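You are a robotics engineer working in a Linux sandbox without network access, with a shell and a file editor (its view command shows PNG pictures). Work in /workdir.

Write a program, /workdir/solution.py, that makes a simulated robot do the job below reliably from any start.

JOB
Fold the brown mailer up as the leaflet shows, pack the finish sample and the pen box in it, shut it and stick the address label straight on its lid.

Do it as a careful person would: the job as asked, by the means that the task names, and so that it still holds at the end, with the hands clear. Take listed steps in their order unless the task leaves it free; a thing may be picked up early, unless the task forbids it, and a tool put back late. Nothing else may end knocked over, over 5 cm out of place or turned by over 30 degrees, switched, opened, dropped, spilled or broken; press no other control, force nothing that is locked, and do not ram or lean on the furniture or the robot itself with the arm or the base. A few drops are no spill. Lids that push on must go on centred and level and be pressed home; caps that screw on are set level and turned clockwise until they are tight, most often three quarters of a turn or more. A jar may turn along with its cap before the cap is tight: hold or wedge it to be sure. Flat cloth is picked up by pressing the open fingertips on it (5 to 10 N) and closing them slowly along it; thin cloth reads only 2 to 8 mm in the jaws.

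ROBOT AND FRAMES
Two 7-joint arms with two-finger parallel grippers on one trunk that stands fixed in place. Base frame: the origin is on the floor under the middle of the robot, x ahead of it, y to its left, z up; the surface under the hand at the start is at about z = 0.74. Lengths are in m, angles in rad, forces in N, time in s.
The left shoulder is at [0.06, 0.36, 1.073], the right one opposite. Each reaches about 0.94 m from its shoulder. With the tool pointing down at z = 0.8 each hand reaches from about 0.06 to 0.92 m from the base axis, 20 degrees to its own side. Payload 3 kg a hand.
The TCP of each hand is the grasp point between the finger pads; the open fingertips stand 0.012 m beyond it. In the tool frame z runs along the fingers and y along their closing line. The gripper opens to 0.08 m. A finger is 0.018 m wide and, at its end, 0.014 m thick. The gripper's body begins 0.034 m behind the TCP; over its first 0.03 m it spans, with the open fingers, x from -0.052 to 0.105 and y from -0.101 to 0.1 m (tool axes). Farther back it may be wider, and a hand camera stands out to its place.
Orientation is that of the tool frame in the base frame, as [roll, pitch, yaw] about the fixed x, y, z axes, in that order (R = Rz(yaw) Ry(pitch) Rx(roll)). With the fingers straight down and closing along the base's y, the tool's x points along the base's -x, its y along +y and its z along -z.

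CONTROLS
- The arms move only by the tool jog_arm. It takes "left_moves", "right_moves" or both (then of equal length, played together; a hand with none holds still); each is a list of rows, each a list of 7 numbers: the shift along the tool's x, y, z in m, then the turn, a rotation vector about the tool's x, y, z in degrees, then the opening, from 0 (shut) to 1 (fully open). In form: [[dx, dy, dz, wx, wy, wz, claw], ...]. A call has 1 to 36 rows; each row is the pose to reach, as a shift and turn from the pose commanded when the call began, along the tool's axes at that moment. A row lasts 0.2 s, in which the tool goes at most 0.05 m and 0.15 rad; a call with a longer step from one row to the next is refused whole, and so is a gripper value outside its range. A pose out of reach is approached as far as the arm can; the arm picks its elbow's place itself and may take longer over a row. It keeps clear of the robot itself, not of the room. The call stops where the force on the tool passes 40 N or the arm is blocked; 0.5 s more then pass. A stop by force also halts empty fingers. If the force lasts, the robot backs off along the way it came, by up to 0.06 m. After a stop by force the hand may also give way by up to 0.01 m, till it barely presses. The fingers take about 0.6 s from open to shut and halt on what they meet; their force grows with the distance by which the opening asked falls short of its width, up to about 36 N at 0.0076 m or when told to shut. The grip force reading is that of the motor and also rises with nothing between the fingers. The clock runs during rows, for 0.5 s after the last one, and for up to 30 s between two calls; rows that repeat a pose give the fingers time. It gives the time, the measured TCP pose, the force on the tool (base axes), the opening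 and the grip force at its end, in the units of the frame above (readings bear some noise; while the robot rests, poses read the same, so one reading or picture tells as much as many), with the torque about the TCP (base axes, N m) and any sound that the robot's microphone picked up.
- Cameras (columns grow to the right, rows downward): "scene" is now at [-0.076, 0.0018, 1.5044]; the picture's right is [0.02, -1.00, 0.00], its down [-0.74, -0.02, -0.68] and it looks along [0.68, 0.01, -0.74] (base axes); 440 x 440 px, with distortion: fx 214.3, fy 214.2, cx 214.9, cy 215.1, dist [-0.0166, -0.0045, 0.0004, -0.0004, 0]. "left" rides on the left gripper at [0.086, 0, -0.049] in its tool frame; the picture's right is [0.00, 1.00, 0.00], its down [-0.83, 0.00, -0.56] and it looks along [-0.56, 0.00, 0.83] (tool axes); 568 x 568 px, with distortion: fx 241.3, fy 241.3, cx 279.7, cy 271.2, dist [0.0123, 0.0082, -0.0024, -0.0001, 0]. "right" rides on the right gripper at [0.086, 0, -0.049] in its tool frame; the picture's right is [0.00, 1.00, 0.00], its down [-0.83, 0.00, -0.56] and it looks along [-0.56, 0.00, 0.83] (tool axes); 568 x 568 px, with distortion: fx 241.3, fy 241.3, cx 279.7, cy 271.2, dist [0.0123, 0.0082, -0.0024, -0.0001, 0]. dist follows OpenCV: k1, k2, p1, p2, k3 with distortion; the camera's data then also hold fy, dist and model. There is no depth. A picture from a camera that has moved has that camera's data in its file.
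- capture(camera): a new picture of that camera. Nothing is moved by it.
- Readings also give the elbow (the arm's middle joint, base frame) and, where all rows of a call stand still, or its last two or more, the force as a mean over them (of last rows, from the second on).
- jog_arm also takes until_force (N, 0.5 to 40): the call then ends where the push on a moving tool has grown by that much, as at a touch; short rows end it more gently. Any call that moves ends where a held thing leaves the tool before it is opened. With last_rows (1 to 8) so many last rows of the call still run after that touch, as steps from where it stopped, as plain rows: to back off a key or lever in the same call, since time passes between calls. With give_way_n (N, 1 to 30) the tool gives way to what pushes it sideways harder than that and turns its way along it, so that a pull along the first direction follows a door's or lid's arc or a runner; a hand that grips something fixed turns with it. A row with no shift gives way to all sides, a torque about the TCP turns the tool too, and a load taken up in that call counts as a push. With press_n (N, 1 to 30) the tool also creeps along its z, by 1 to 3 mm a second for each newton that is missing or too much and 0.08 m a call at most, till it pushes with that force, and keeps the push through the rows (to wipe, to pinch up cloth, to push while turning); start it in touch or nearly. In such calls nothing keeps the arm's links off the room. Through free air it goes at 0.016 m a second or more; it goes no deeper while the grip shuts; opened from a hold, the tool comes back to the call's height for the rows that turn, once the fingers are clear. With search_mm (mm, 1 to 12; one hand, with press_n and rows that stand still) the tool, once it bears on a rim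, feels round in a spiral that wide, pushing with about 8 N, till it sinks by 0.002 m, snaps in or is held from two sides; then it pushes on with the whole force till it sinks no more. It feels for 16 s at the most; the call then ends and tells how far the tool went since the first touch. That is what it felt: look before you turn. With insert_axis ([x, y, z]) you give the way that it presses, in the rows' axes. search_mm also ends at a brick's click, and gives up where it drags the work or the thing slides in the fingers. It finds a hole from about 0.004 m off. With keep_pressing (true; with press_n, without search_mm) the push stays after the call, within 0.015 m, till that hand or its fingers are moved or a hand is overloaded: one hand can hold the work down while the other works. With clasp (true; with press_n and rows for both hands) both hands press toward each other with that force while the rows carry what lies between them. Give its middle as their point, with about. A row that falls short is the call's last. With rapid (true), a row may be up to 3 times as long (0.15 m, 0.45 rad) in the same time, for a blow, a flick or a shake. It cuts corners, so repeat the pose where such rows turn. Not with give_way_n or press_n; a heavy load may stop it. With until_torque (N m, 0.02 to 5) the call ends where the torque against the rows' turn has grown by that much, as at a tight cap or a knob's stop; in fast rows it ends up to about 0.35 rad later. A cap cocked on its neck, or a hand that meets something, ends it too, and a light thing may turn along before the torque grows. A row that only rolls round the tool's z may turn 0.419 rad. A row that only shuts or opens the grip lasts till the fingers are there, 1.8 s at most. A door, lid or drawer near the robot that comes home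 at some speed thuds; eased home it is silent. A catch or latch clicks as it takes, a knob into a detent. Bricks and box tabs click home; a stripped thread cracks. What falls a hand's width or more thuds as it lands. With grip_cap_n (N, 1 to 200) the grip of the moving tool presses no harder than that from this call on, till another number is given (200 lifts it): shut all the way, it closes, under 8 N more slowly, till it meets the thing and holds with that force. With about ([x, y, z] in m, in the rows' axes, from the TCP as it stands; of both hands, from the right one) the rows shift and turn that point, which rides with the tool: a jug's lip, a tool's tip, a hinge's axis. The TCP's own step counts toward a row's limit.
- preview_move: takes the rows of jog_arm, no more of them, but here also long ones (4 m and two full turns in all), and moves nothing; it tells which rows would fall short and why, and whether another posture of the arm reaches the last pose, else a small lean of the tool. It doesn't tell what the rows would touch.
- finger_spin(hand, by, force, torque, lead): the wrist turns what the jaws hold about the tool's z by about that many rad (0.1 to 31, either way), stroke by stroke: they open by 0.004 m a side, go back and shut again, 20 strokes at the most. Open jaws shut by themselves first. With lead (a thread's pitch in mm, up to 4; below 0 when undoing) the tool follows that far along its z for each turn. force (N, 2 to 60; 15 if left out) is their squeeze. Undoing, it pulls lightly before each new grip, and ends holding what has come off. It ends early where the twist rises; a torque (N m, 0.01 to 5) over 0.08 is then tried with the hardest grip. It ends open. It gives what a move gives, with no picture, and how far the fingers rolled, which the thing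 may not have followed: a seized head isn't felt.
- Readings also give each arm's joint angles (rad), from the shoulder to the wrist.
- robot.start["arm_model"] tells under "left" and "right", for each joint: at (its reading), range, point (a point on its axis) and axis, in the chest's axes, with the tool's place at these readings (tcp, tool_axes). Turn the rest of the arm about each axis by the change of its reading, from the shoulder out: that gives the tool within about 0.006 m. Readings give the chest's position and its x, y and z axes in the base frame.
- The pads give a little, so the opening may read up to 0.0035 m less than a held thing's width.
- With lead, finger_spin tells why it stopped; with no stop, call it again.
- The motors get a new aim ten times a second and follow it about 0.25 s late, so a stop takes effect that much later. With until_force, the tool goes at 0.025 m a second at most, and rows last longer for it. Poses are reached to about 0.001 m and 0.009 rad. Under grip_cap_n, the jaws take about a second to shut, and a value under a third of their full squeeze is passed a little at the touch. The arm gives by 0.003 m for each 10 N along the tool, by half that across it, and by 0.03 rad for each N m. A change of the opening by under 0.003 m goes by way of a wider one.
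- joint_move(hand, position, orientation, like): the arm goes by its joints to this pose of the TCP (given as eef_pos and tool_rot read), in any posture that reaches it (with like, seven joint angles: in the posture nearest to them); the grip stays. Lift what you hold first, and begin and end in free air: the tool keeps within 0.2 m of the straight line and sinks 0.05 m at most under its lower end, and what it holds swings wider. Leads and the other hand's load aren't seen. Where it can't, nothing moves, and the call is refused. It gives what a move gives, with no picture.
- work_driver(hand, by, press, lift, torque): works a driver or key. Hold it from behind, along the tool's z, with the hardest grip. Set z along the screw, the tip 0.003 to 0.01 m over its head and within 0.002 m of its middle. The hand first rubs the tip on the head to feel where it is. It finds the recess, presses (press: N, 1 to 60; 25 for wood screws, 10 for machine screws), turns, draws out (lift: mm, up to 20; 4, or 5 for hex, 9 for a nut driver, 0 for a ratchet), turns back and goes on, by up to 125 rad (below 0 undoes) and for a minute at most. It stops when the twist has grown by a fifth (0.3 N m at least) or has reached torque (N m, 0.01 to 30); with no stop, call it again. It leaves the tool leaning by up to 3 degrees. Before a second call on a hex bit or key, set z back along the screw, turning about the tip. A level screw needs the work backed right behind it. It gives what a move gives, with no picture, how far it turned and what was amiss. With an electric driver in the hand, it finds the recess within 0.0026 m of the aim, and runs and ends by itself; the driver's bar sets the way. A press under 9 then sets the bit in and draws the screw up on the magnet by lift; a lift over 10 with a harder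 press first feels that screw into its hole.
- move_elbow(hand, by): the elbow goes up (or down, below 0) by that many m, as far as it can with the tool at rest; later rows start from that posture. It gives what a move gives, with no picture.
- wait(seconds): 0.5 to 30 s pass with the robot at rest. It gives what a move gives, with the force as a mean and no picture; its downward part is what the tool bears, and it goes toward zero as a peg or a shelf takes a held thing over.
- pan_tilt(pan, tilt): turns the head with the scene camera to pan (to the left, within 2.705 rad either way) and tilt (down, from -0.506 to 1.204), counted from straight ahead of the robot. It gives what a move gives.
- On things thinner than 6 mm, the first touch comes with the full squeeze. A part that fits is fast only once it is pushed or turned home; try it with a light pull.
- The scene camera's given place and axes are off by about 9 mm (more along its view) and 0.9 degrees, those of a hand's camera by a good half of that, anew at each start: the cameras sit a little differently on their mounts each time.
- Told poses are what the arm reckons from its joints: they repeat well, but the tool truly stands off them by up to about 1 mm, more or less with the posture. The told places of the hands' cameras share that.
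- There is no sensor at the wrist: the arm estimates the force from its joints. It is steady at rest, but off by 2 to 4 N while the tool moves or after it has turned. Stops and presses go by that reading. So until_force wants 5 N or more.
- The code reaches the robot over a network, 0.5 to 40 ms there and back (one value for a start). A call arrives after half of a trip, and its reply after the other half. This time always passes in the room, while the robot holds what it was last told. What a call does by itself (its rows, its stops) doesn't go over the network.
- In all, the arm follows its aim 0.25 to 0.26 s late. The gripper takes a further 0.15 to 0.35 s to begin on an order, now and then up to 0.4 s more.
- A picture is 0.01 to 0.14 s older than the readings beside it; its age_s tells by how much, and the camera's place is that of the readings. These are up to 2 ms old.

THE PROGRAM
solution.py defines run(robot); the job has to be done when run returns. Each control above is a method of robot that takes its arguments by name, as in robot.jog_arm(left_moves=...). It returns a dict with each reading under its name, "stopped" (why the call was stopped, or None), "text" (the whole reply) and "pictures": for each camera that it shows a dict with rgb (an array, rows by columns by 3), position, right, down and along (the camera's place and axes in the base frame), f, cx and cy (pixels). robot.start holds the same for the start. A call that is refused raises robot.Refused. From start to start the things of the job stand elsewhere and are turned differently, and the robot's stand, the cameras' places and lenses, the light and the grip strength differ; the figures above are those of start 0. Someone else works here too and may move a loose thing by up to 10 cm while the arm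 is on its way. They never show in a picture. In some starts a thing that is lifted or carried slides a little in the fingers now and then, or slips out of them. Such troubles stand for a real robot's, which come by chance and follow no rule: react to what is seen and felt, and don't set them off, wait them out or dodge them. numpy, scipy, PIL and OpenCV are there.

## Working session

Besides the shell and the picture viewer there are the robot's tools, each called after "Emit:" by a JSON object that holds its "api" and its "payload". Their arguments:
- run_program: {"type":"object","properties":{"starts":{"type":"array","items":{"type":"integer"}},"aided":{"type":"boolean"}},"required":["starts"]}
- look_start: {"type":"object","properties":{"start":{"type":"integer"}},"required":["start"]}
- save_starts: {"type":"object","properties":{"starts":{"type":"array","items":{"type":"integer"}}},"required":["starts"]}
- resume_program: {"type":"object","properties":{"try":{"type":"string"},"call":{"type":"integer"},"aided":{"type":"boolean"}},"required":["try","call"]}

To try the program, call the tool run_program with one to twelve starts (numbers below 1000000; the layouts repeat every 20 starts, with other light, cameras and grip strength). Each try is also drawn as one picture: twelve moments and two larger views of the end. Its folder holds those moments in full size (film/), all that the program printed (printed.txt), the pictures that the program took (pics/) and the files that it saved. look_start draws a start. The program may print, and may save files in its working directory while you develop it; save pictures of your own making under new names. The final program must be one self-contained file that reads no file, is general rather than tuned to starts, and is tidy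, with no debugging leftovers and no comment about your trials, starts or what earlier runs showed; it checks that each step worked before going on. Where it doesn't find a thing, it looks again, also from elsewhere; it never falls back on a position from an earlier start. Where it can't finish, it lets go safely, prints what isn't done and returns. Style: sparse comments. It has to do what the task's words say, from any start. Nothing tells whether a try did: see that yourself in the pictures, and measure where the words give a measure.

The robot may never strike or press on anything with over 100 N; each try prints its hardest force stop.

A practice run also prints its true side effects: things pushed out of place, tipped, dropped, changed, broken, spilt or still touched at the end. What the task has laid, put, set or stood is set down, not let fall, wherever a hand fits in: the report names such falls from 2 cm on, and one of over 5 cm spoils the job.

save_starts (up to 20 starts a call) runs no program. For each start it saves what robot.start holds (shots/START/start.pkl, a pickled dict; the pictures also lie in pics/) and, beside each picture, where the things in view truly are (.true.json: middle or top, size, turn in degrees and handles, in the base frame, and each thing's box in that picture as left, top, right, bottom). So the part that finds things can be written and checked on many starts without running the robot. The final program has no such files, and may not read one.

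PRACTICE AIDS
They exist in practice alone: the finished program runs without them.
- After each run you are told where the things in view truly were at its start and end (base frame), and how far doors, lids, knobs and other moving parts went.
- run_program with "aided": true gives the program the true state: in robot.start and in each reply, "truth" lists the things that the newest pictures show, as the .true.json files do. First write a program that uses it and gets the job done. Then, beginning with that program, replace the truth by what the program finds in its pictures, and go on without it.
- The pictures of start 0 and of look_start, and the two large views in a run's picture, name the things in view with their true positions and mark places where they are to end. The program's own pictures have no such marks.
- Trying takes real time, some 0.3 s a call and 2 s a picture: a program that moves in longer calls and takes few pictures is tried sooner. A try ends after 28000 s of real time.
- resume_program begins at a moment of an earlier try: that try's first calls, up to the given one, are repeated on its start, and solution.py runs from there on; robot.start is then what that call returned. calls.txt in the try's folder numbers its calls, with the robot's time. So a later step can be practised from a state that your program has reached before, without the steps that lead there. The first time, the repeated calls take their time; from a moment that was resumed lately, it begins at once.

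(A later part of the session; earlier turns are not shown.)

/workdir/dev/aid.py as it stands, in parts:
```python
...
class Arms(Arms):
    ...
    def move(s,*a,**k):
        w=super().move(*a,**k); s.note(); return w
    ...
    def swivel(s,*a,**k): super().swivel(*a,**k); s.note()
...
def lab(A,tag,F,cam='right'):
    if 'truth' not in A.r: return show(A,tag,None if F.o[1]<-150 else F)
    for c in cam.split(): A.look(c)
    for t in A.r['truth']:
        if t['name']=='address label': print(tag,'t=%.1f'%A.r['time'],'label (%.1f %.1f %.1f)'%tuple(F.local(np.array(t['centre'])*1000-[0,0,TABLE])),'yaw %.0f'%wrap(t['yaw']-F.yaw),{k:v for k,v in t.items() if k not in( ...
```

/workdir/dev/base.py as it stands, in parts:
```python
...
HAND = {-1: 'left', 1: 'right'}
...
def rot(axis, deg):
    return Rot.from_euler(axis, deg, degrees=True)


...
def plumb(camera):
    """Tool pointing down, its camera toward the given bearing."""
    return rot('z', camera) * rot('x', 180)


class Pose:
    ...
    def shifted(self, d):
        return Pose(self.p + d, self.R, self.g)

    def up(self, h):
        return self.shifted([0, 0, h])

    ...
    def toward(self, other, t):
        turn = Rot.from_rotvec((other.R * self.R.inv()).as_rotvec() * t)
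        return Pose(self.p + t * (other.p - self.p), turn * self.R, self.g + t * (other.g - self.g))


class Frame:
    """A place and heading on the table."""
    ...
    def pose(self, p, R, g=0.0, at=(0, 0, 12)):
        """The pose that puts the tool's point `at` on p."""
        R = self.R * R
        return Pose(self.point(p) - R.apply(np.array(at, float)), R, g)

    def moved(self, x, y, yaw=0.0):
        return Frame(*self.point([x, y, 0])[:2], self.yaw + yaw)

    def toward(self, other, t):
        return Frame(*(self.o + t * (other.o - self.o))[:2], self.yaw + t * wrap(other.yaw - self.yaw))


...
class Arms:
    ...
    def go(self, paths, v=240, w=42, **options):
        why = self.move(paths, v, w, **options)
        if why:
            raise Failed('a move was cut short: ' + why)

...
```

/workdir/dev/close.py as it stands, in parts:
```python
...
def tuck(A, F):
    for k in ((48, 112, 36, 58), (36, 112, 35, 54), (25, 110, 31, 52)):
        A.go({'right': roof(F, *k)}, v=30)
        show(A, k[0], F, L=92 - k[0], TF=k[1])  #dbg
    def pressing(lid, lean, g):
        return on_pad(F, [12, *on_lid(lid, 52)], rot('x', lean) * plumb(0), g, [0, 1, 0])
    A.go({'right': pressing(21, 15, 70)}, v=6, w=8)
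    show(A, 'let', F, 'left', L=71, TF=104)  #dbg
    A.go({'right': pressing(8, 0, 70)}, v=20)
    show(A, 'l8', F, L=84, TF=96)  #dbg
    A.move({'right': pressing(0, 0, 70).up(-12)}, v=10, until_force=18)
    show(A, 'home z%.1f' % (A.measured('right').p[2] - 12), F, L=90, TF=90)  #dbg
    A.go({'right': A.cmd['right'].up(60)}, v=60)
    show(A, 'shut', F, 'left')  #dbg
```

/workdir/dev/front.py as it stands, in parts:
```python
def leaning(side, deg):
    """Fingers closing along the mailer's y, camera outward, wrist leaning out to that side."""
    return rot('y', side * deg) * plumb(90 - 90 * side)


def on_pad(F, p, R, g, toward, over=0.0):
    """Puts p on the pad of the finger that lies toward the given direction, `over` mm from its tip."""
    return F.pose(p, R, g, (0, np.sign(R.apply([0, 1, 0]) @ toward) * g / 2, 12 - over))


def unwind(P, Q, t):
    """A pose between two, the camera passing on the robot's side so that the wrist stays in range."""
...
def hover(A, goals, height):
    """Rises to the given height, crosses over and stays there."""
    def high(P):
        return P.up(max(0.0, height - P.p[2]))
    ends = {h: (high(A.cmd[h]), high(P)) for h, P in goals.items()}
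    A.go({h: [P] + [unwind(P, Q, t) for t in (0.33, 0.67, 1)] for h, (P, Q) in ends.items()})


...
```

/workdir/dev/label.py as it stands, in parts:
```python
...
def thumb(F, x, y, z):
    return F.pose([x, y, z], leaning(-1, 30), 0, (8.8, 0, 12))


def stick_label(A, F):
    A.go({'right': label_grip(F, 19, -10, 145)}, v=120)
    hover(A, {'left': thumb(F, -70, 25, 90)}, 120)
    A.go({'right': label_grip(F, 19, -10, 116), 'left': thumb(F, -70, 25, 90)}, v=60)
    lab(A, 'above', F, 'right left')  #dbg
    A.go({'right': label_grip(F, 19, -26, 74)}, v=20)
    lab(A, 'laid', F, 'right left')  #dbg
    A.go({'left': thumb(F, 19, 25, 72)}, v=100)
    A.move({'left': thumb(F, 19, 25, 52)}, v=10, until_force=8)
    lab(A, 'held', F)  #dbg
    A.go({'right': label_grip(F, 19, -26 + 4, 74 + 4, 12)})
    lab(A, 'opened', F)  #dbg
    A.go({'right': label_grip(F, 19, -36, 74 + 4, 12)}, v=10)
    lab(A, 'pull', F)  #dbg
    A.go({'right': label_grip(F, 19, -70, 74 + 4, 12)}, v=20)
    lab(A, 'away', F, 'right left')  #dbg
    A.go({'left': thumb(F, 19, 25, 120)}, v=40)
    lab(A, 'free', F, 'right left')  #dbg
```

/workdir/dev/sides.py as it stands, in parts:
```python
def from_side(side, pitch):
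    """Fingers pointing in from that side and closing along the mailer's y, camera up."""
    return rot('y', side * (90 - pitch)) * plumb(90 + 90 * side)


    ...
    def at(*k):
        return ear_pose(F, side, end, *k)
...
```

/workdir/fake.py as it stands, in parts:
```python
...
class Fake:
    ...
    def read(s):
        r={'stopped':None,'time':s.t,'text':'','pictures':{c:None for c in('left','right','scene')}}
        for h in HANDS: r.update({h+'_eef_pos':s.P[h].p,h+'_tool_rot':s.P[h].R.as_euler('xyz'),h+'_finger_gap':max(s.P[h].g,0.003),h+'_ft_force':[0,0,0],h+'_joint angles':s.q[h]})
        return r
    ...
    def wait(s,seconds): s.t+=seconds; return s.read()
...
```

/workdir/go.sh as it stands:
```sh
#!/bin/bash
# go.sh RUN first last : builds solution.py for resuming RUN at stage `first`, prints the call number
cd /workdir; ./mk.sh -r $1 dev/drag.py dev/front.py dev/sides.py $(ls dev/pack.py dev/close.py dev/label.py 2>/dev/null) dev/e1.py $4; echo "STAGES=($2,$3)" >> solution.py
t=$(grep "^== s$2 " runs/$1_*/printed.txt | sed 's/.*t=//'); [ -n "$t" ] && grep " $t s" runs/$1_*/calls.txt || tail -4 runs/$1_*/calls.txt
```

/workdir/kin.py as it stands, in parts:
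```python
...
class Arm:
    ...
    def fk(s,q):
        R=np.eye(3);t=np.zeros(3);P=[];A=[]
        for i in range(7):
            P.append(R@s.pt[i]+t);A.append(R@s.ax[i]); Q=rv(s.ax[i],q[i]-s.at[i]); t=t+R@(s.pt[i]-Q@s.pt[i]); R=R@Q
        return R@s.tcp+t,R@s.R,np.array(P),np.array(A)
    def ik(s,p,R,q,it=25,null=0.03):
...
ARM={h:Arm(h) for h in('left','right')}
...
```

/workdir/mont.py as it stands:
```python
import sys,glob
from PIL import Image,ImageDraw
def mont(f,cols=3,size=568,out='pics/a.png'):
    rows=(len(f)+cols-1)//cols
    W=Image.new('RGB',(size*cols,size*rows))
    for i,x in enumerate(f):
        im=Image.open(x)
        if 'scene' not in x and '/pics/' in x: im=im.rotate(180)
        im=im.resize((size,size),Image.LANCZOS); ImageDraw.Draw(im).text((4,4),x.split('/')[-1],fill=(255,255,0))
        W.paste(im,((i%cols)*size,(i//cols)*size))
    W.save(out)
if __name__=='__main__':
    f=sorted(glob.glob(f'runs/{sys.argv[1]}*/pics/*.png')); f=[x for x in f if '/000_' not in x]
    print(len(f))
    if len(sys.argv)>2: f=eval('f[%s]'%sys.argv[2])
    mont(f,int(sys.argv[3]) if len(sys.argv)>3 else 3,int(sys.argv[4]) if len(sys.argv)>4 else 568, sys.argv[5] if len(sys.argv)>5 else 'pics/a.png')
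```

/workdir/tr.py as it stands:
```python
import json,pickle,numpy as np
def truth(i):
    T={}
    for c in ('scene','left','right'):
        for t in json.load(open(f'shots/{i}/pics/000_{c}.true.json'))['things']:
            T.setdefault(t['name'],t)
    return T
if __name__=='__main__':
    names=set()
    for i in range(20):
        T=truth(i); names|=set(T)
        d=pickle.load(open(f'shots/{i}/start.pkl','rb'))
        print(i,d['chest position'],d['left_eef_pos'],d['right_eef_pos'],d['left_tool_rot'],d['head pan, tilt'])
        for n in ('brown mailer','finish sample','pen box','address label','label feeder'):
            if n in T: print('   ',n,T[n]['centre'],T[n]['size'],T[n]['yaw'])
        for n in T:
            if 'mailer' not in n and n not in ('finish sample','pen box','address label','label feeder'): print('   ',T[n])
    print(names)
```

```bash
cd /workdir && python - <<'E'
s=open('/workdir/dev/label.py').read()
s=s.replace("return F.pose([x, y, z], leaning(-1, 30), 0, (8.8, 0, 12))","return on_pad(F, [x - 7, y, z + 3], rot('z', -25) * rot('x', -20) * plumb(-90), 80, [1, 0, 0])")
s=s.replace("thumb(F, 19, 25,","thumb(F, 8, 27,").replace("thumb(F, -70, 25, 90)","F.pose([-110, 0, 90], from_side(-1, 20), 80)")
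s=s.replace("A.go({'left': thumb(F, 8, 27, 72)}, v=100)","A.go({'left': [thumb(F, -60, 50, 80), thumb(F, 8, 27, 72)]})")
open('/workdir/dev/label.py','w').write(s)
E
./go.sh 065 12 13 >/dev/null; python fake.py 243 469 0 | tail -10
```

```text
== s12 t=341.9
open t=347 n=17 right near j4
== s13 t=352.3
laid t=361 n=12 r.tip+/TF=-10@11 r.tip+/L=-9@10 r.tip-/L=-3@11
held t=368 n=27 l.tip-/L=-12@25 r.tip+/TF=-10@0 r.tip+/L=-6@0 l.tip+/BW=-5@26 r.tip-/L=-3@0 l.tip+/LBE=-2@26
opened t=369 n=1 l.tip-/L=-10@0 r.tip+/TF=-10@0 r.tip+/L=-6@0 l.tip+/BW=-5@0 l.tip+/LBE=-2@0 l.fin-/L=3@0
pull t=370 n=7 l.tip-/L=-10@0 r.tip+/TF=-9@0 l.tip+/BW=-5@0 r.tip+/L=-5@0 l.tip+/LBE=-2@0 l.fin-/L=3@0
away t=373 n=9 l.tip-/L=-10@0 l.tip+/BW=-5@0 l.tip+/LBE=-2@0 l.fin-/L=3@0
free t=375 n=9 l.tip-/L=-8@0
total 375
```

```bash
cd /workdir && sed -i "s/rot('z', -25) \* rot('x', -20) \* plumb(-90)/rot('z', -20) * rot('x', -22) * rot('y', 6) * plumb(-90)/" dev/label.py && sed -i "s/show(A, 'shut', F, 'left')  #dbg/show(A, 'shut', F, 'left', BW=91, L=92, TF=88)  #dbg/" dev/close.py && ./go.sh 065 12 13 >/dev/null; python fake.py 243 469 0 | tail -8
```

```text
open t=347 n=17 right near j4
== s13 t=352.3
held t=368 n=27 l.tip-/L=-11@26 l.fin-/L=5@26
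opened t=369 n=1 l.tip-/L=-11@0 l.fin-/L=5@0
pull t=370 n=7 l.tip-/L=-11@0 l.fin-/L=5@0
away t=373 n=9 l.tip-/L=-11@0 l.fin-/L=5@0
free t=375 n=9 l.tip-/L=-3@0
total 375
```

Emit:
{"api": "resume_program", "payload": {"try": "065_start16", "call": 243, "aided": true}}

```text
start 16: the program ran to its end; ended at 450 s after 31 calls; force stops 0; side effects: none; picture: runs/067_start16/film.png
truly, at the start (base frame, m): brown mailer middle [0.455, 0.114, 0.741], turned -66.0 degrees; finish sample middle [0.369, 0.372, 0.748], turned 56.0 degrees; brown mailer inside top [0.458, 0.116, 0.743], turned -66.0 degrees; pen box middle [0.522, 0.359, 0.748], turned -124.0 degrees; address label middle [0.426, -0.245, 0.815], turned -100.0 degrees; leaflet middle [0.815, 0.008, 0.873], turned -94.0 degrees; brown mailer left lid wing middle [0.563, 0.265, 0.741], turned to 0.0 degrees (shut 90.0, open 0.0); brown mailer left back ear middle [0.485, 0.24, 0.741], turned to 0.0 degrees (shut 90.0, open 0.0); brown mailer right inner wall middle [0.528, -0.048, 0.741], turned to -0.0 degrees (shut 90.0, open 0.0); brown mailer left inner wall middle [0.382, 0.276, 0.741], turned to -0.0 degrees (shut 90.0, open 0.0); brown mailer right back ear middle [0.569, 0.053, 0.741], turned to 0.0 degrees (shut 90.0, open 0.0); brown mailer right wall top middle [0.514, -0.019, 0.741], turned to -0.0 degrees (shut 90.0, open 0.0); brown mailer right lid wing middle [0.64, 0.094, 0.741], turned to 0.0 degrees (shut 90.0, open 0.0); brown mailer left wall top middle [0.395, 0.247, 0.741], turned to -0.0 degrees (shut 90.0, open 0.0); brown mailer right outer wall middle [0.501, 0.011, 0.741], turned to -0.0 degrees (shut 90.0, open 0.0); brown mailer left outer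 wall middle [0.408, 0.217, 0.741], turned to -0.0 degrees (shut 90.0, open 0.0)
truly, at the end (base frame, m): brown mailer middle [0.474, 0.101, 0.741], turned -90.0 degrees; address label middle [0.477, 0.083, 0.8], turned -90.0 degrees; brown mailer front wall middle [0.419, 0.101, 0.77], turned to 83.5 degrees (shut 90.0, open 0.0); brown mailer tuck flap middle [0.425, 0.101, 0.77], turned to 87.4 degrees (shut 90.0, open 0.0); brown mailer lid middle [0.475, 0.101, 0.798], turned to 91.9 degrees (shut 90.0, open 0.0); brown mailer right front ear middle [0.441, 0.021, 0.772], turned to 89.4 degrees (shut 90.0, open 0.0); brown mailer right wall top middle [0.474, 0.021, 0.801], turned to 89.8 degrees (shut 90.0, open 0.0); brown mailer left wall top middle [0.474, 0.181, 0.801], turned to 83.7 degrees (shut 90.0, open 0.0); brown mailer right lid wing middle [0.475, 0.031, 0.777], turned to 94.5 degrees (shut 90.0, open 0.0); brown mailer right inner wall middle [0.474, 0.025, 0.772], turned to 89.5 degrees (shut 90.0, open 0.0); brown mailer back wall middle [0.525, 0.101, 0.771], turned to 90.8 degrees (shut 90.0, open 0.0); brown mailer right outer wall middle [0.474, 0.018, 0.771], turned to 89.5 degrees (shut 90.0, open 0.0); brown mailer left lid wing middle [0.475, 0.168, 0.777], turned to 103.2 degrees (shut 90.0, open 0.0); brown mailer left front ear middle [0.442, 0.181, 0.772], turned to 89.4 degrees (shut 90.0, open 0.0); brown mailer left inner wall middle [0.474, 0.178, 0.773], turned to 95.6 degrees (shut 90.0, open 0.0); brown mailer left outer wall middle [0.474, 0.185, 0.771], turned to 89.5 degrees (shut 90.0, open 0.0)
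truly, parts that move: brown mailer left lid wing turns from 90 (shut) to 0 (open) degrees: 0 at the start, 0 to 103.2 on the way, 103.2 at the end; brown mailer left back ear turns from 90 (shut) to 0 (open) degrees: 0 at the start, 0 to 0 on the way, 0 at the end; brown mailer right inner wall turns from 90 (shut) to 0 (open) degrees: -0 at the start, -0 to 89.5 on the way, 89.5 at the end; brown mailer left inner wall turns from 90 (shut) to 0 (open) degrees: -0 at the start, -0 to 95.6 on the way, 95.6 at the end; brown mailer right back ear turns from 90 (shut) to 0 (open) degrees: 0 at the start, 0 to 0 on the way, 0 at the end; brown mailer right wall top turns from 90 (shut) to 0 (open) degrees: -0 at the start, -0 to 89.8 on the way, 89.8 at the end; brown mailer right lid wing turns from 90 (shut) to 0 (open) degrees: 0 at the start, 0 to 94.5 on the way, 94.5 at the end; brown mailer left wall top turns from 90 (shut) to 0 (open) degrees: -0 at the start, -0 to 83.7 on the way, 83.7 at the end
== s12 t=415.8
open t=420.9 label (0.0 0.0 75.0) yaw 0 {'size': [0.06, 0.08, 0.0], 'tilt': 0, 'foot_top_z': [0.815, 0.816]}  l(-0 -4 2|34.0)  r(2 -0 2|30.4)
shut t=422.2 label (-0.3 2.0 82.0) yaw 0 {'size': [0.06, 0.08, 0.0], 'tilt': 0, 'foot_top_z': [0.815, 0.828]}  l(-0 -2 2|34.0)  r(4 -5 18|2.3)
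half t=423.9 label (-0.8 10.0 90.0) yaw 0 {'size': [0.06, 0.08, 0.0], 'tilt': 19, 'foot_top_z': [0.815, 0.844]}  l(1 -2 2|34.0)  r(1 1 2|0.3)
off t=427.0 label (-1.6 8.9 120.0) yaw 0 {'size': [0.06, 0.08, 0.0], 'tilt': 50, 'foot_top_z': [0.83, 0.89]}  l(0 -2 2|34.0)  r(2 2 1|0.3)
== s13 t=427.0
located 4.0 2.0
above t=433.3 label (18.0 12.0 91.0) yaw 0 {'size': [0.06, 0.08, 0.0], 'tilt': 48, 'foot_top_z': [0.801, 0.86]}  l(-1 1 2|79.9)  r(1 1 2|0.3)
laid t=436.2 label (19.0 4.0 69.0) yaw 0 {'size': [0.06, 0.08, 0.0], 'tilt': 3, 'foot_top_z': [0.799, 0.819]}  l(0 1 0|79.9)  r(1 2 4|0.3)
STOP 442.3 stopped in row 8 (left hand): the force on the tool changed by as much as was asked; the c [] []
held t=442.3 label (19.0 4.0 69.0) yaw 0 {'size': [0.06, 0.08, 0.0], 'tilt': 3, 'foot_top_z': [0.799, 0.819]}  l(0 -0 1|79.5)  r(2 2 2|0.3)
opened t=443.5 label (18.0 3.0 71.0) yaw 0 {'size': [0.06, 0.08, 0.0], 'tilt': 14, 'foot_top_z': [0.8, 0.822]}  l(-2 0 2|79.5)  r(1 1 1|12.5)
pull t=445.4 label (18.0 -0.0 61.0) yaw 0 {'size': [0.06, 0.08, 0.0], 'tilt': 1, 'foot_top_z': [0.8, 0.802]}  l(-2 0 2|79.5)  r(1 1 1|12.5)
away t=447.8 label (18.0 -0.0 61.0) yaw 0 {'size': [0.06, 0.08, 0.0], 'tilt': 1, 'foot_top_z': [0.8, 0.802]}  l(-2 1 1|79.5)  r(2 2 2|12.5)
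free t=449.9 label (18.0 -0.0 60.0) yaw 0 {'size': [0.06, 0.08, 0.0], 'tilt': 3, 'foot_top_z': [0.798, 0.802]}  l(1 1 -2|79.9)  r(2 1 2|12.5)
```

```bash
cd /workdir && python mont.py 067 1:17 5 380
```

```text
16
```

View /workdir/pics/a.png

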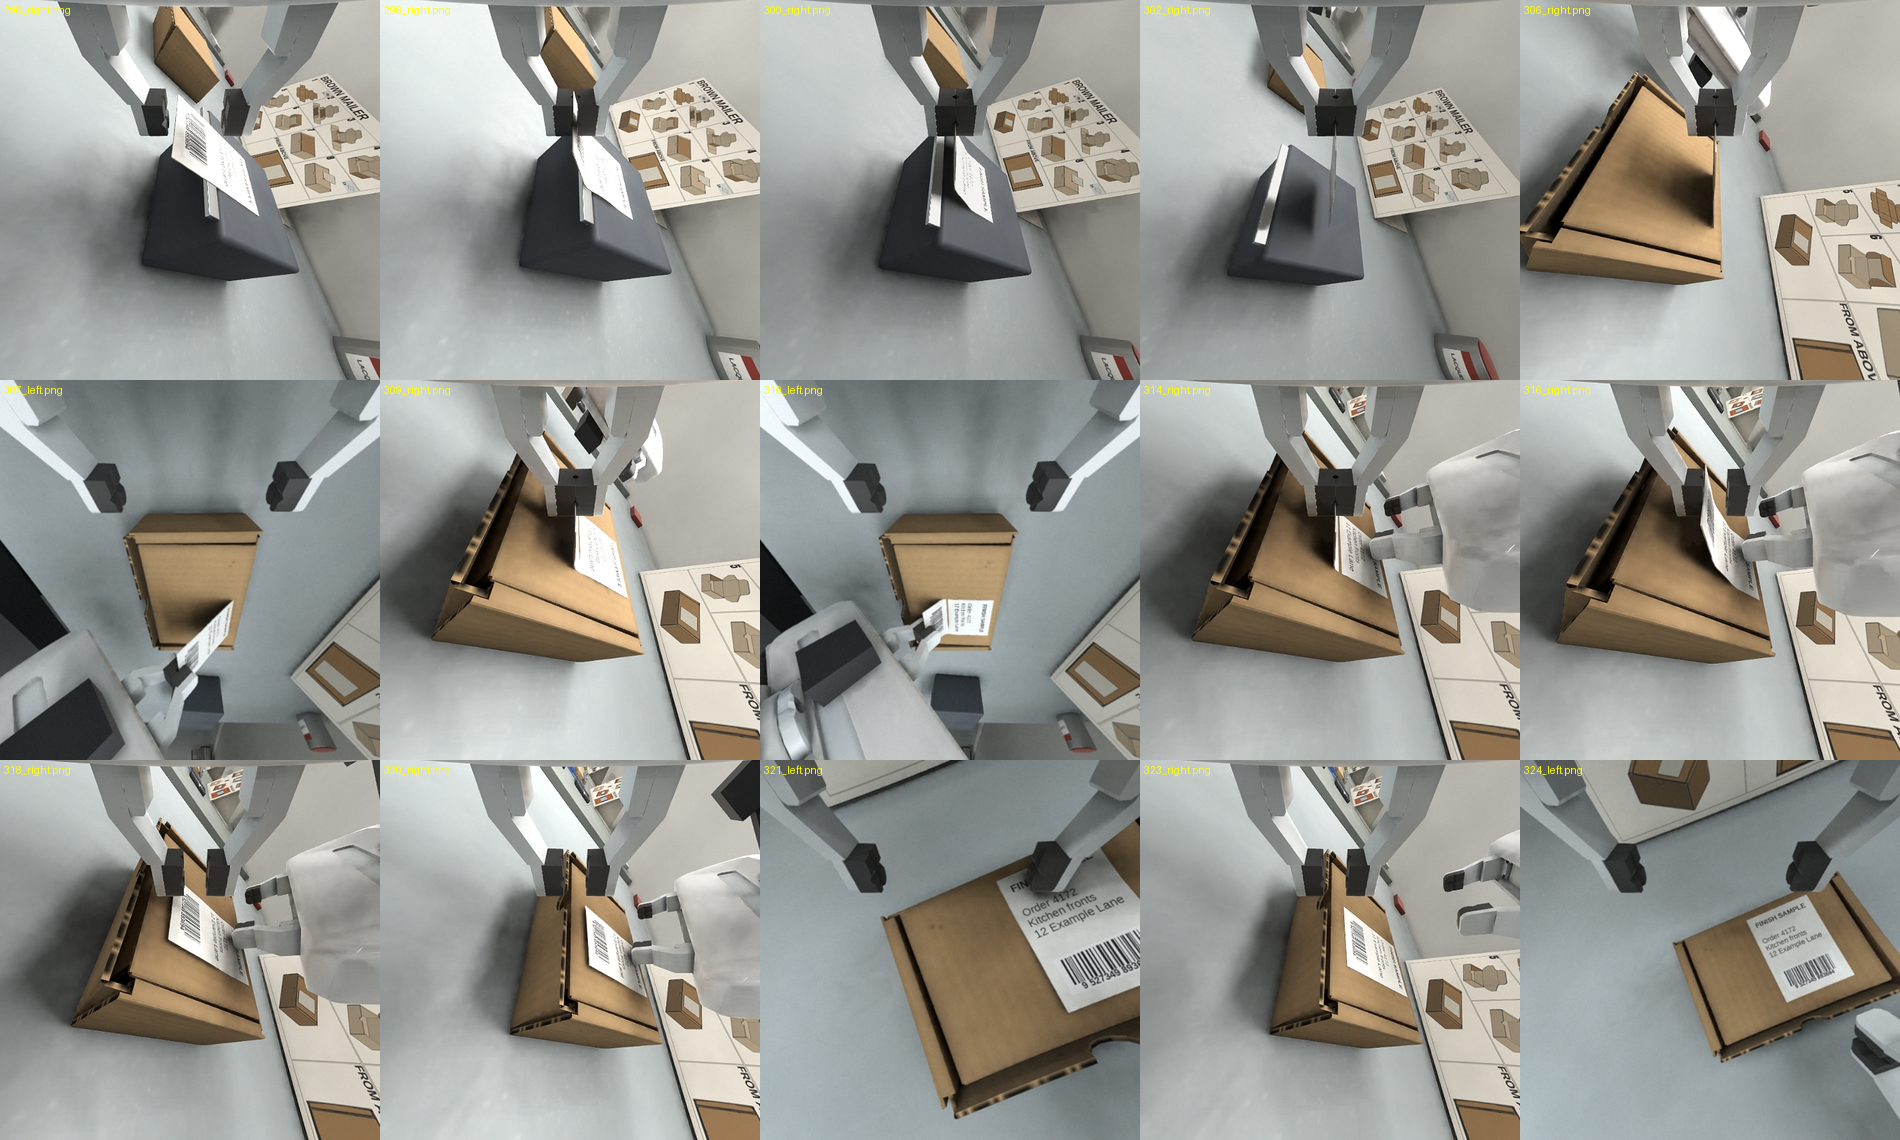

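```bash
cd /workdir && cp -r dev old/dev_067 && cat > t6.py <<'E'
from kin import *
from tr import truth
G={}; exec(open('dev/base.py').read()+open('dev/front.py').read(),G); globals().update(G)
def ikf(a,P,q):
    q=q.copy(); p=P.p/1000+[0,0,.74]; R=P.R.as_matrix(); w=np.array([1,1,0,1,1,1,1.])
    for k in range(12):
        t,Q,J0,A=a.fk(q); e=np.r_[p-t,0.3*Rot.from_matrix(R@Q.T).as_rotvec()]
        if np.linalg.norm(e)<3e-4: break
        J=np.vstack([np.cross(A,t-J0).T,0.3*A.T])*w; d=J.T@np.linalg.solve(J@J.T+1e-4*np.eye(6),e); q+=d*min(1,0.3/abs(d).max())
    return q,np.linalg.norm(e)
a=ARM['right']
Ls=[(i,truth(i)['address label']) for i in (0,2,3,4,5,6,9,11,13,16)]
Ls=[(i,Frame(L['centre'][0]*1000,L['centre'][1]*1000,L['yaw'])) for i,L in Ls]+[('box',Frame(470,85,-90))]
P0=Pose([520,-250,150],plumb(270)); t0,R0,_,_=a.fk(a.at); S0=Pose(t0*1000-[0,0,740],Rot.from_matrix(R0)); q=a.at.copy()
for t in np.linspace(0,1,10): q,_=ikf(a,S0.toward(P0,t),q)
Q={}
for sw in(-1.5,-1,1,1.5):
    r=q.copy()
    for s in np.linspace(0,sw,15): r[2]=s; r,_=ikf(a,P0,r)
    Q[sw]=r; print(sw,r.round(2),(a.fk(r)[2][3]*1000-[0,0,740]).round())
for lean,psi in((45,0),(30,0),(45,-30),(45,-50),(45,60),(30,40),(30,-40)):
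    s=f'{lean} {psi:4d}:'
    for i,F in Ls:
        best=[]
        for sw,q in Q.items():
            P=F.pose([0,-30,80],rot('x',lean)*rot('y',psi)*plumb(0)); X=P.shifted(F.R.apply([0,-25,0])); m=9;j=0
            for Y in [unwind(P0,X.up(50),t) for t in np.linspace(0,1,8)]+[X,P,P.up(60)]:
                q,e=a.ik(Y.p/1000+[0,0,.74],Y.R.as_matrix(),q,null=0); mm=np.r_[np.minimum(q-a.rng[:,0],a.rng[:,1]-q),abs(q[5])]-100*(e>1e-3)*e
                if mm.min()<m: m=mm.min(); j=mm.argmin()+1
            best.append((m,sw,j))
        s+=' %s:%.2f(%+.1f,j%d)'%(i,*max(best))
    print(s)
E
python t6.py
```

```text
-1.5 [ 1.73  1.02 -1.5   2.38  1.22  1.14 -2.13] [ 99. -78. 492.]
-1 [ 1.26  0.18 -1.    2.48  0.29  0.58 -1.54] [ 157. -284.  636.]
1 [-0.79  0.18  1.    2.48 -0.29  0.58 -1.13] [ 181. -384.  636.]
1.5 [-1.26  1.02  1.5   2.39 -1.22  1.14 -0.54] [ 222. -594.  492.]
45    0: 0:0.54(+1.5,j5) 2:0.08(+1.5,j4) 3:-0.39(-1.0,j4) 4:0.33(+1.5,j5) 5:-4.79(-1.0,j5) 6:0.24(+1.5,j2) 9:0.02(+1.5,j4) 11:-3.10(-1.5,j5) 13:0.32(+1.0,j8) 16:0.09(-1.5,j4) box:0.54(+1.5,j4)
30    0: 0:0.65(+1.5,j4) 2:0.06(+1.5,j4) 3:0.02(+1.0,j7) 4:0.48(+1.5,j4) 5:0.01(-1.0,j4) 6:0.34(+1.5,j2) 9:0.01(-1.0,j8) 11:0.01(+1.0,j7) 13:0.37(-1.5,j4) 16:0.07(-1.0,j4) box:0.58(+1.5,j4)
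45  -30: 0:0.65(+1.5,j4) 2:0.02(-1.5,j4) 3:0.06(-1.5,j4) 4:0.36(+1.5,j4) 5:0.01(-1.5,j4) 6:0.04(+1.5,j5) 9:-1.10(-1.0,j5) 11:0.05(-1.5,j4) 13:0.57(+1.5,j4) 16:0.22(+1.5,j4) box:0.61(+1.5,j4)
45  -50: 0:0.65(+1.5,j4) 2:0.07(-1.5,j2) 3:0.15(+1.5,j4) 4:0.43(+1.5,j4) 5:-0.71(+1.0,j4) 6:-3.01(+1.0,j5) 9:0.03(-1.5,j4) 11:0.08(+1.5,j4) 13:0.65(+1.5,j4) 16:0.44(+1.5,j4) box:0.63(+1.5,j2)
45   60: 0:0.27(-1.5,j7) 2:0.23(-1.0,j4) 3:0.10(+1.0,j4) 4:0.40(+1.0,j2) 5:0.04(+1.5,j4) 6:0.50(+1.0,j2) 9:0.25(+1.0,j4) 11:0.02(+1.5,j2) 13:0.16(-1.5,j4) 16:0.02(+1.5,j8) box:0.06(-1.0,j7)
30   40: 0:0.61(-1.5,j4) 2:0.18(+1.5,j2) 3:0.08(-1.5,j4) 4:0.37(+1.0,j8) 5:-2.26(-1.0,j4) 6:0.52(+1.0,j4) 9:0.17(+1.5,j4) 11:-3.45(-1.0,j4) 13:0.25(+1.5,j5) 16:0.08(+1.5,j4) box:0.30(-1.5,j5)
30  -40: 0:0.65(+1.5,j4) 2:0.07(-1.5,j4) 3:0.11(+1.5,j4) 4:0.46(+1.5,j4) 5:-3.54(+1.0,j4) 6:0.19(+1.5,j5) 9:0.00(-1.5,j4) 11:0.01(+1.5,j4) 13:0.65(+1.5,j4) 16:0.37(+1.5,j4) box:0.64(+1.5,j4)
```

```bash
cd /workdir && python - <<'E'
s=open('t6.py').read()
s=s[:s.index("a=ARM['right']")]+'''
Ls=[(i,truth(i)['address label']) for i in (0,2,3,4,5,6,8,9,10,11,13,14,15,16,17,18)]
Ls=[(i,Frame(L['centre'][0]*1000,L['centre'][1]*1000,L['yaw'])) for i,L in Ls]+[('box',Frame(470,85,-90))]
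for side in(1,-1):
  a=ARM[HAND[side]]
  P0=Pose([520,-250*side,150],plumb(180+90*side if side>0 else 270)); t0,R0,_,_=a.fk(a.at); S0=Pose(t0*1000-[0,0,740],Rot.from_matrix(R0)); q=a.at.copy()
  for t in np.linspace(0,1,10): q,_=ikf(a,S0.toward(P0,t),q)
  Q={}
  for sw in(0,1.2*side,1.5*side):
    r=q.copy()
    for s in np.linspace(0,sw,15): r[2]=s; r,_=ikf(a,P0,r)
    Q[sw]=r
  for lean,psi,c in(((40,0,0),(40,0,180),(40,30,180),(40,55,180),(40,75,180)) if side>0 else ((40,0,0),(40,-30,0),(40,-55,0))):
   for sw,q0 in Q.items():
    s=f'{side} {lean} {psi:4d} {c:3d} {sw:4.1f}:'
    for i,F in Ls:
            q=q0; P=F.pose([0,-30,80],rot('x',lean)*rot('y',psi)*plumb(c)); X=P.shifted(F.R.apply([0,-25,0])); m=9;j=0
            for Y in [P0.toward(X.up(50),t) for t in np.linspace(0,1,8)]+[X,P,P.up(60)]:
                q,e=a.ik(Y.p/1000+[0,0,.74],Y.R.as_matrix(),q,null=0); mm=np.r_[np.minimum(q-a.rng[:,0],a.rng[:,1]-q),q[5]]-10*(e>1e-3)*e
                if mm.min()<m: m=mm.min(); j=mm.argmin()+1
            if m<0.15: s+=' %s:%.2f(j%d)'%(i,m,j)
    print(s)
'''
open('t6.py','w').write(s)
E
python t6.py
```

```text
1 40    0   0  0.0: 0:-0.12(j8) 2:-1.56(j8) 3:-1.40(j8) 4:-0.76(j8) 5:-1.19(j8) 6:-0.04(j8) 8:0.00(j7) 9:-1.19(j8) 10:-0.33(j8) 11:-1.17(j8) 14:-1.11(j8) 15:0.00(j5) 16:0.09(j4) 17:-0.98(j8) 18:-1.25(j8)
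1 40    0   0  1.2: 2:-0.12(j8) 3:-0.01(j8) 4:-0.74(j8) 5:-0.38(j5) 6:-0.01(j8) 8:-0.57(j8) 9:-0.47(j8) 10:-0.36(j8) 11:-0.17(j3) 14:-1.27(j8) 15:-1.08(j8) 16:0.04(j4) 17:-3.11(j8) 18:-0.10(j8)
1 40    0   0  1.5: 2:0.07(j4) 3:0.02(j4) 5:-0.34(j5) 8:0.12(j4) 9:0.04(j4) 11:-0.16(j3) 14:0.11(j4) 15:0.11(j4) 16:0.00(j4) 17:0.10(j4) 18:0.06(j4)
1 40    0 180  0.0: 2:0.12(j4) 3:0.00(j5) 4:0.14(j8) 5:-0.31(j5) 8:0.12(j4) 9:0.00(j4) 11:-0.22(j5) 14:0.00(j5) 15:0.00(j5) 16:0.08(j4) 17:0.14(j4) 18:-0.07(j3) box:-0.52(j8)
1 40    0 180  1.2: 2:-0.90(j8) 3:-1.36(j8) 4:-0.75(j8) 5:-1.47(j8) 6:-0.06(j8) 8:-0.54(j8) 9:-1.22(j8) 10:-0.32(j8) 11:-1.53(j8) 14:-1.11(j8) 15:-1.12(j8) 16:0.02(j4) 17:-0.97(j8) 18:-1.21(j8) box:-0.57(j8)
1 40    0 180  1.5: 2:0.03(j7) 3:-0.84(j2) 4:-0.55(j2) 5:-0.94(j7) 6:0.08(j8) 8:0.12(j7) 9:-0.23(j7) 10:0.02(j8) 11:-1.03(j7) 14:-0.43(j2) 15:0.13(j4) 16:0.02(j4) 17:0.01(j7) 18:-0.33(j2) box:-3.61(j2)
1 40   30 180  0.0: 0:0.05(j5) 3:0.02(j4) 5:-0.29(j4) 9:0.04(j4) 11:-0.37(j8) 13:0.02(j5) 16:0.01(j5) 18:0.13(j4) box:0.01(j5)
1 40   30 180  1.2: 0:0.03(j5) 2:0.10(j4) 3:-0.60(j8) 4:0.07(j8) 5:-0.55(j1) 9:0.01(j4) 11:-0.37(j8) 13:0.01(j5) 14:-0.21(j8) 15:-0.66(j8) 16:-1.47(j8) 17:0.11(j4) 18:-0.27(j8) box:-1.03(j8)
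1 40   30 180  1.5: 0:0.13(j8) 2:0.10(j4) 3:-0.60(j8) 4:0.06(j8) 5:-0.28(j4) 9:0.02(j4) 11:-0.48(j8) 13:0.06(j5) 14:-0.21(j8) 15:-0.65(j8) 16:-0.61(j2) 17:0.10(j4) 18:-0.27(j8) box:-1.02(j8)
1 40   55 180  0.0: 5:0.03(j4) 11:0.00(j4) 13:0.01(j5) 16:0.02(j4) box:0.12(j5)
1 40   55 180  1.2: 0:-0.26(j8) 3:0.12(j4) 5:0.01(j4) 11:0.00(j4) 13:0.00(j2) 16:0.04(j8) box:-1.27(j8)
1 40   55 180  1.5: 0:-0.24(j8) 3:0.06(j4) 5:0.00(j4) 11:0.00(j4) 13:0.00(j2) 15:0.10(j8) 16:0.01(j8) box:-1.42(j8)
1 40   75 180  0.0: 16:0.13(j4)
1 40   75 180  1.2: 13:-0.09(j8) 16:0.10(j4) box:-0.04(j8)
1 40   75 180  1.5: 0:0.08(j2) 11:0.13(j4) 13:-0.18(j8) 16:0.00(j4) box:-0.55(j8)
-1 40    0   0  0.0: 0:0.00(j7) 2:-1.62(j2) 3:-0.95(j2) 4:-1.38(j2) 5:-1.01(j2) 6:-3.09(j2) 8:-2.42(j2) 9:-1.98(j7) 10:-2.65(j2) 11:-1.04(j2) 13:0.01(j7) 14:-1.34(j2) 15:-0.40(j2) 16:0.00(j7) 17:-1.68(j2) 18:-1.21(j2) box:-0.43(j8)
-1 40    0   0 -1.2: 0:0.00(j7) 2:-1.62(j2) 3:-0.93(j7) 4:-1.40(j2) 5:-1.02(j2) 6:-3.08(j2) 8:-2.49(j2) 9:-1.98(j2) 10:-2.70(j2) 11:-1.05(j2) 13:0.09(j8) 14:-1.39(j2) 15:-0.40(j2) 16:0.01(j7) 17:-1.75(j2) 18:-1.19(j2) box:-0.43(j8)
-1 40    0   0 -1.5: 0:0.03(j2) 2:-1.74(j2) 3:-0.93(j7) 4:-1.59(j2) 5:-1.04(j2) 6:-3.13(j2) 8:-2.70(j2) 9:-1.98(j7) 10:-2.84(j2) 11:-1.04(j2) 14:-1.56(j2) 15:-0.43(j2) 16:0.01(j7) 17:-1.74(j2) 18:-1.49(j2)
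-1 40  -30   0  0.0: 0:-0.08(j8) 2:-0.61(j7) 3:-0.11(j8) 4:-0.91(j7) 5:-0.10(j8) 6:-2.00(j7) 8:-1.35(j7) 9:-2.89(j7) 10:-1.57(j7) 11:-0.14(j8) 13:-0.27(j8) 14:-1.20(j7) 15:-0.24(j8) 16:-0.57(j8) 17:-1.92(j7) 18:-0.55(j7) box:-0.02(j8)
-1 40  -30   0 -1.2: 2:-0.60(j7) 3:-0.07(j8) 4:-0.91(j7) 5:-0.05(j8) 6:-2.00(j7) 8:-2.85(j7) 9:-2.98(j7) 10:-1.57(j7) 11:-0.12(j8) 14:-0.96(j7) 15:-0.21(j8) 16:-0.01(j8) 17:-1.81(j7) 18:-0.79(j7) box:0.02(j5)
-1 40  -30   0 -1.5: 2:-0.60(j2) 4:-1.39(j7) 5:0.07(j7) 6:-2.02(j2) 8:-1.73(j8) 9:-1.22(j7) 10:-1.66(j2) 11:0.05(j7) 14:-1.39(j7) 17:-2.79(j8) 18:-1.27(j8) box:0.12(j5)
-1 40  -55   0  0.0: 0:0.05(j8) 2:-0.35(j8) 3:-1.05(j8) 4:-0.67(j8) 5:-0.96(j8) 6:-1.50(j8) 8:-1.13(j8) 9:-0.58(j8) 10:-0.85(j8) 11:-1.24(j8) 14:-1.00(j8) 15:-0.54(j8) 16:0.05(j8) 17:-0.51(j8) 18:-0.92(j8)
-1 40  -55   0 -1.2: 2:-0.16(j8) 3:0.00(j2) 4:0.01(j5) 5:0.02(j5) 6:-1.51(j8) 8:-0.75(j8) 9:-0.19(j8) 10:-1.24(j8) 11:-0.02(j2) 14:0.05(j5) 16:0.14(j5) 17:-0.09(j8) 18:0.00(j5)
-1 40  -55   0 -1.5: 2:-0.16(j2) 3:0.00(j2) 4:0.10(j2) 5:0.02(j2) 6:-1.69(j8) 8:-0.68(j8) 9:-0.08(j8) 10:-0.89(j8) 11:-0.01(j2) 14:0.06(j5) 15:0.12(j5) 16:0.05(j5) 17:0.04(j2) 18:0.05(j5)
```

```bash
cd /workdir && cat > dev/label.py <<'E'


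LABEL_X = 19


def label_grip(L, y, z, g=0, slope=57, x=16):
    """The right hand at the label's near right corner, its pads sloping up toward the robot."""
    return L.pose([x, y, z], rot('x', 90 - slope) * rot('y', 75) * plumb(180), g)


def fetch_label(A, L):
    hover(A, {'right': label_grip(L, -7, 74, 48, x=85)}, 130)
    A.swivel('right', 0)
    A.go({'right': label_grip(L, -7, 74, 48, x=85)}, v=100)
    A.go({'right': label_grip(L, -7, 74, 48)}, v=50)
    lab(A, 'open', L)  #dbg
    A.go({'right': label_grip(L, -17, 86, 16)}, v=12)
    lab(A, 'near', L)  #dbg
    A.go({'right': label_grip(L, -19, 88)}, jump=True)
    A.wait(0.7)
    lab(A, 'shut', L)  #dbg
    A.go({'right': [label_grip(L, 1, 128), label_grip(L, 1, 150)]}, v=30)
    lab(A, 'off', L)  #dbg


def thumb(L, x, y, z):
    return L.pose([x, y, z], leaning(-1, 12), 0, (8.8, 0, 12))


def stick_label(A, F):
    L = F.moved(LABEL_X, 2)
    A.go({'right': label_grip(L, 5, 150)}, v=150)
    hover(A, {'left': thumb(L, -70, 32, 90)}, 120)
    A.go({'right': label_grip(L, 5, 122), 'left': thumb(L, -70, 32, 90)}, v=60)
    lab(A, 'above', F, 'right left')  #dbg
    A.go({'right': label_grip(L, -12, 92, slope=68)}, v=20)
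    lab(A, 'laid', F, 'right left')  #dbg
    A.go({'left': thumb(L, -12, 32, 70)}, v=100)
    A.move({'left': thumb(L, -12, 32, 52)}, v=10, until_force=8)
    A.go({'left': A.cmd['left'].up(-2)})
    lab(A, 'held', F)  #dbg
    A.go({'right': label_grip(L, -11, 92, 14, 68)})
    lab(A, 'opened', F)  #dbg
    A.go({'right': label_grip(L, -40, 86, 14, 68)}, v=15)
    lab(A, 'pull', F)  #dbg
    A.go({'right': label_grip(L, -60, 110, 14, 68, 150)})
    lab(A, 'away', F, 'right left')  #dbg
    A.go({'left': thumb(L, -12, 32, 120)}, v=40)
    lab(A, 'free', F, 'right left')  #dbg
E
./go.sh 065 12 13 >/dev/null; python fake.py 243 469 0 | tail -14
```

```text
48 t=332 n=3 r.fin-/L=1@2
36 t=333 n=3 r.fin-/L=4@2
home z50.2 t=340 n=10 r.fin-/L=-2@9
== s12 t=341.9
open t=350 n=35 right SING r.body/feeder=5@34 r.tip+/feeder=5@34
near t=352 n=7 r.tip-/feeder=3@6 r.body/feeder=5@0 r.tip+/feeder=5@0
shut t=354 n=1 r.tip-/feeder=4@0 r.tip+/feeder=6@0
== s13 t=356.6
held t=372 n=14 l.tip+/L=-12@13 l.tip-/L=-11@13 l.body/r.tip+=0@11 l.fin+/L=5@13 l.body/r.tip-=10@13 l.sbox/r.fin+=14@13
opened t=373 n=1 l.tip+/L=-12@0 l.tip-/L=-11@0 l.fin+/L=5@0 l.sbox/r.fin+=8@0 l.body/r.tip+=10@0 l.body/r.tip-=11@0
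pull t=375 n=10 l.tip+/L=-12@0 l.tip-/L=-11@0 l.fin+/L=5@0 l.body/r.tip+=10@0 l.sbox/r.fin+=10@0 l.body/r.tip-=11@0
away t=376 n=3 l.tip+/L=-12@0 l.tip-/L=-11@0 l.fin+/L=5@0
free t=379 n=9 l.tip+/L=-4@0 l.tip-/L=-4@0
total 379
```

```bash
cd /workdir && python - <<'E'
s=open('/workdir/dev/label.py').read()
s=s.replace("    hover(A, {'right': label_grip(L, -7, 74, 48, x=85)}, 130)\n    A.swivel('right', 0)\n","    hover(A, {'right': Pose([560, -330, 150], plumb(100), 48)}, 130)\n    A.swivel('right', 0)\n    hover(A, {'right': label_grip(L, -7, 74, 48, x=85)}, 130)\n")
s=s.replace("leaning(-1, 12), 0, (8.8","leaning(-1, 20), 0, (8.8").replace("-12, 32","-17, 32")
open('/workdir/dev/label.py','w').write(s)
E
./go.sh 065 12 13 >/dev/null; python fake.py 243 469 0 | tail -11
```

```text
== s12 t=341.9
open t=356 n=60 r.tip+/feeder=0@58 r.body/feeder=5@59
near t=358 n=7 r.tip-/feeder=3@6 r.body/feeder=5@0 r.tip+/feeder=5@0
shut t=359 n=1 r.tip-/feeder=4@0 r.tip+/feeder=6@0
== s13 t=362.1
held t=377 n=13 l.tip+/L=-12@12 l.tip-/L=-11@12 l.fin+/L=5@12 l.fin-/L=6@12
opened t=378 n=1 l.tip+/L=-12@0 l.tip-/L=-11@0 l.fin+/L=5@0 l.fin-/L=6@0 l.sbox/r.tip+=14@0
pull t=381 n=10 l.tip+/L=-12@0 l.tip-/L=-11@0 l.fin+/L=5@0 l.fin-/L=6@0
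away t=382 n=3 l.tip+/L=-12@0 l.tip-/L=-11@0 l.fin+/L=5@0 l.fin-/L=6@0
free t=384 n=9 l.tip+/L=-4@0 l.tip-/L=-4@0
total 384
```

Emit:
{"api": "resume_program", "payload": {"try": "065_start16", "call": 243, "aided": true}}

```text
start 16: the program crashed; ended at 436 s after 14 calls; force stops 0; side effects: parcel label is still touched; picture: runs/068_start16/film.png
truly, at the start (base frame, m): brown mailer middle [0.455, 0.114, 0.741], turned -66.0 degrees; finish sample middle [0.369, 0.372, 0.748], turned 56.0 degrees; brown mailer inside top [0.458, 0.116, 0.743], turned -66.0 degrees; pen box middle [0.522, 0.359, 0.748], turned -124.0 degrees; address label middle [0.426, -0.245, 0.815], turned -100.0 degrees; leaflet middle [0.815, 0.008, 0.873], turned -94.0 degrees; brown mailer left lid wing middle [0.563, 0.265, 0.741], turned to 0.0 degrees (shut 90.0, open 0.0); brown mailer left back ear middle [0.485, 0.24, 0.741], turned to 0.0 degrees (shut 90.0, open 0.0); brown mailer right inner wall middle [0.528, -0.048, 0.741], turned to -0.0 degrees (shut 90.0, open 0.0); brown mailer left inner wall middle [0.382, 0.276, 0.741], turned to -0.0 degrees (shut 90.0, open 0.0); brown mailer right back ear middle [0.569, 0.053, 0.741], turned to 0.0 degrees (shut 90.0, open 0.0); brown mailer right wall top middle [0.514, -0.019, 0.741], turned to -0.0 degrees (shut 90.0, open 0.0); brown mailer right lid wing middle [0.64, 0.094, 0.741], turned to 0.0 degrees (shut 90.0, open 0.0); brown mailer left wall top middle [0.395, 0.247, 0.741], turned to -0.0 degrees (shut 90.0, open 0.0); brown mailer right outer wall middle [0.501, 0.011, 0.741], turned to -0.0 degrees (shut 90.0, open 0.0); brown mailer left outer wall middle [0.408, 0.217, 0.741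], turned to -0.0 degrees (shut 90.0, open 0.0)
truly, at the end (base frame, m): address label middle [0.438, -0.247, 0.866], turned -97.0 degrees; brown mailer left wall top middle [0.477, 0.182, 0.801], turned to 83.7 degrees (shut 90.0, open 0.0); brown mailer left outer wall middle [0.477, 0.185, 0.771], turned to 89.6 degrees (shut 90.0, open 0.0); brown mailer left inner wall middle [0.477, 0.178, 0.773], turned to 95.6 degrees (shut 90.0, open 0.0); brown mailer left lid wing middle [0.479, 0.168, 0.777], turned to 103.2 degrees (shut 90.0, open 0.0); brown mailer left front ear middle [0.445, 0.181, 0.772], turned to 89.4 degrees (shut 90.0, open 0.0); label feeder middle [0.469, -0.252, 0.777], turned -100.0 degrees; brown mailer lid middle [0.478, 0.101, 0.798], turned to 91.9 degrees (shut 90.0, open 0.0); brown mailer back wall middle [0.528, 0.101, 0.771], turned to 90.8 degrees (shut 90.0, open 0.0); brown mailer tuck flap middle [0.428, 0.101, 0.77], turned to 87.5 degrees (shut 90.0, open 0.0); brown mailer front wall middle [0.422, 0.101, 0.77], turned to 83.5 degrees (shut 90.0, open 0.0); brown mailer right wall top middle [0.477, 0.021, 0.801], turned to 89.8 degrees (shut 90.0, open 0.0); brown mailer right inner wall middle [0.477, 0.025, 0.772], turned to 89.5 degrees (shut 90.0, open 0.0); brown mailer right front ear middle [0.445, 0.021, 0.772], turned to 89.4 degrees (shut 90.0, open 0.0); brown mailer right outer wall middle [0.477, 0.018, 0.771], turned to 89.5 degrees (shut 90.0, open 0.0); leaflet middle [0.815, 0.008, 0.873], turned -94.0 degrees
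truly, parts that move: brown mailer left lid wing turns from 90 (shut) to 0 (open) degrees: 0 at the start, 0 to 103.2 on the way, 103.2 at the end; brown mailer left back ear turns from 90 (shut) to 0 (open) degrees: 0 at the start, 0 to 0 on the way, 0 at the end; brown mailer right inner wall turns from 90 (shut) to 0 (open) degrees: -0 at the start, -0 to 89.5 on the way, 89.5 at the end; brown mailer left inner wall turns from 90 (shut) to 0 (open) degrees: -0 at the start, -0 to 95.6 on the way, 95.6 at the end; brown mailer right back ear turns from 90 (shut) to 0 (open) degrees: 0 at the start, 0 to 0 on the way, 0 at the end; brown mailer right wall top turns from 90 (shut) to 0 (open) degrees: -0 at the start, -0 to 89.8 on the way, 89.8 at the end; brown mailer right lid wing turns from 90 (shut) to 0 (open) degrees: 0 at the start, 0 to 94.5 on the way, 94.5 at the end; brown mailer left wall top turns from 90 (shut) to 0 (open) degrees: -0 at the start, -0 to 83.7 on the way, 83.7 at the end
== s12 t=415.8
open t=428.6 label (0.0 0.0 75.0) yaw 0 {'size': [0.06, 0.08, 0.0], 'tilt': 0, 'foot_top_z': [0.815, 0.816]}  l(1 -2 1|34.0)  r(0 -3 -6|48.5)
near t=430.5 label (-0.7 3.9 85.0) yaw 0 {'size': [0.06, 0.08, 0.0], 'tilt': 0, 'foot_top_z': [0.815, 0.835]}  l(1 -2 -0|34.0)  r(0 -3 -6|16.5)
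shut t=432.9 label (-0.2 7.1 87.0) yaw 0 {'size': [0.06, 0.08, 0.0], 'tilt': 2, 'foot_top_z': [0.815, 0.839]}  l(1 -2 -0|34.0)  r(-0 -3 -6|0.3)
off t=435.8 label (-0.1 12.2 126.0) yaw 3 {'size': [0.06, 0.08, 0.0], 'tilt': 60, 'foot_top_z': [0.83, 0.901]}  l(-0 -0 -0|34.0)  r(1 -4 -6|0.3)
== s13 t=435.8
Traceback (most recent call last):
  File "solution.py", line 233, in run
    try: trial(robot)
         ~~~~~^^^^^^^
  File "solution.py", line 796, in trial
    stages(A,*STAGES)
    ~~~~~~^^^^^^^^^^^
  File "solution.py", line 787, in stages
    for i in range(a,b+1): print('== s%d t=%.1f'%(i,A.r['time'])); globals()['s%d'%i](A)
                                                                   ~~~~~~~~~~~~~~~~~~^^^
  File "solution.py", line 785, in s13
    def s13(A): stick_label(A,locate(A,work().moved(20,5)))
                              ~~~~~~^^^^^^^^^^^^^^^^^^^^^^
  File "solution.py", line 756, in locate
    T=tframe(A); d=F.local(T.o)
  File "solution.py", line 184, in tframe
    m=things(A)[name]; yaw=m['yaw']; T={t['name']:t for t in A.r['truth']}
      ~~~~~~~~~^^^^^^
KeyError: 'brown mailer'
```

```bash
cd /workdir && sed -i "s/def s13(A): stick_label(A,locate(A,work().moved(20,5)))/def s13(A): stick_label(A,Frame(477,101,-90))/" dev/e1.py && ./go.sh 068 13 13
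```

```text
255 435.8 s jog_arm
256 435.8 s capture
257 435.8 s capture
```

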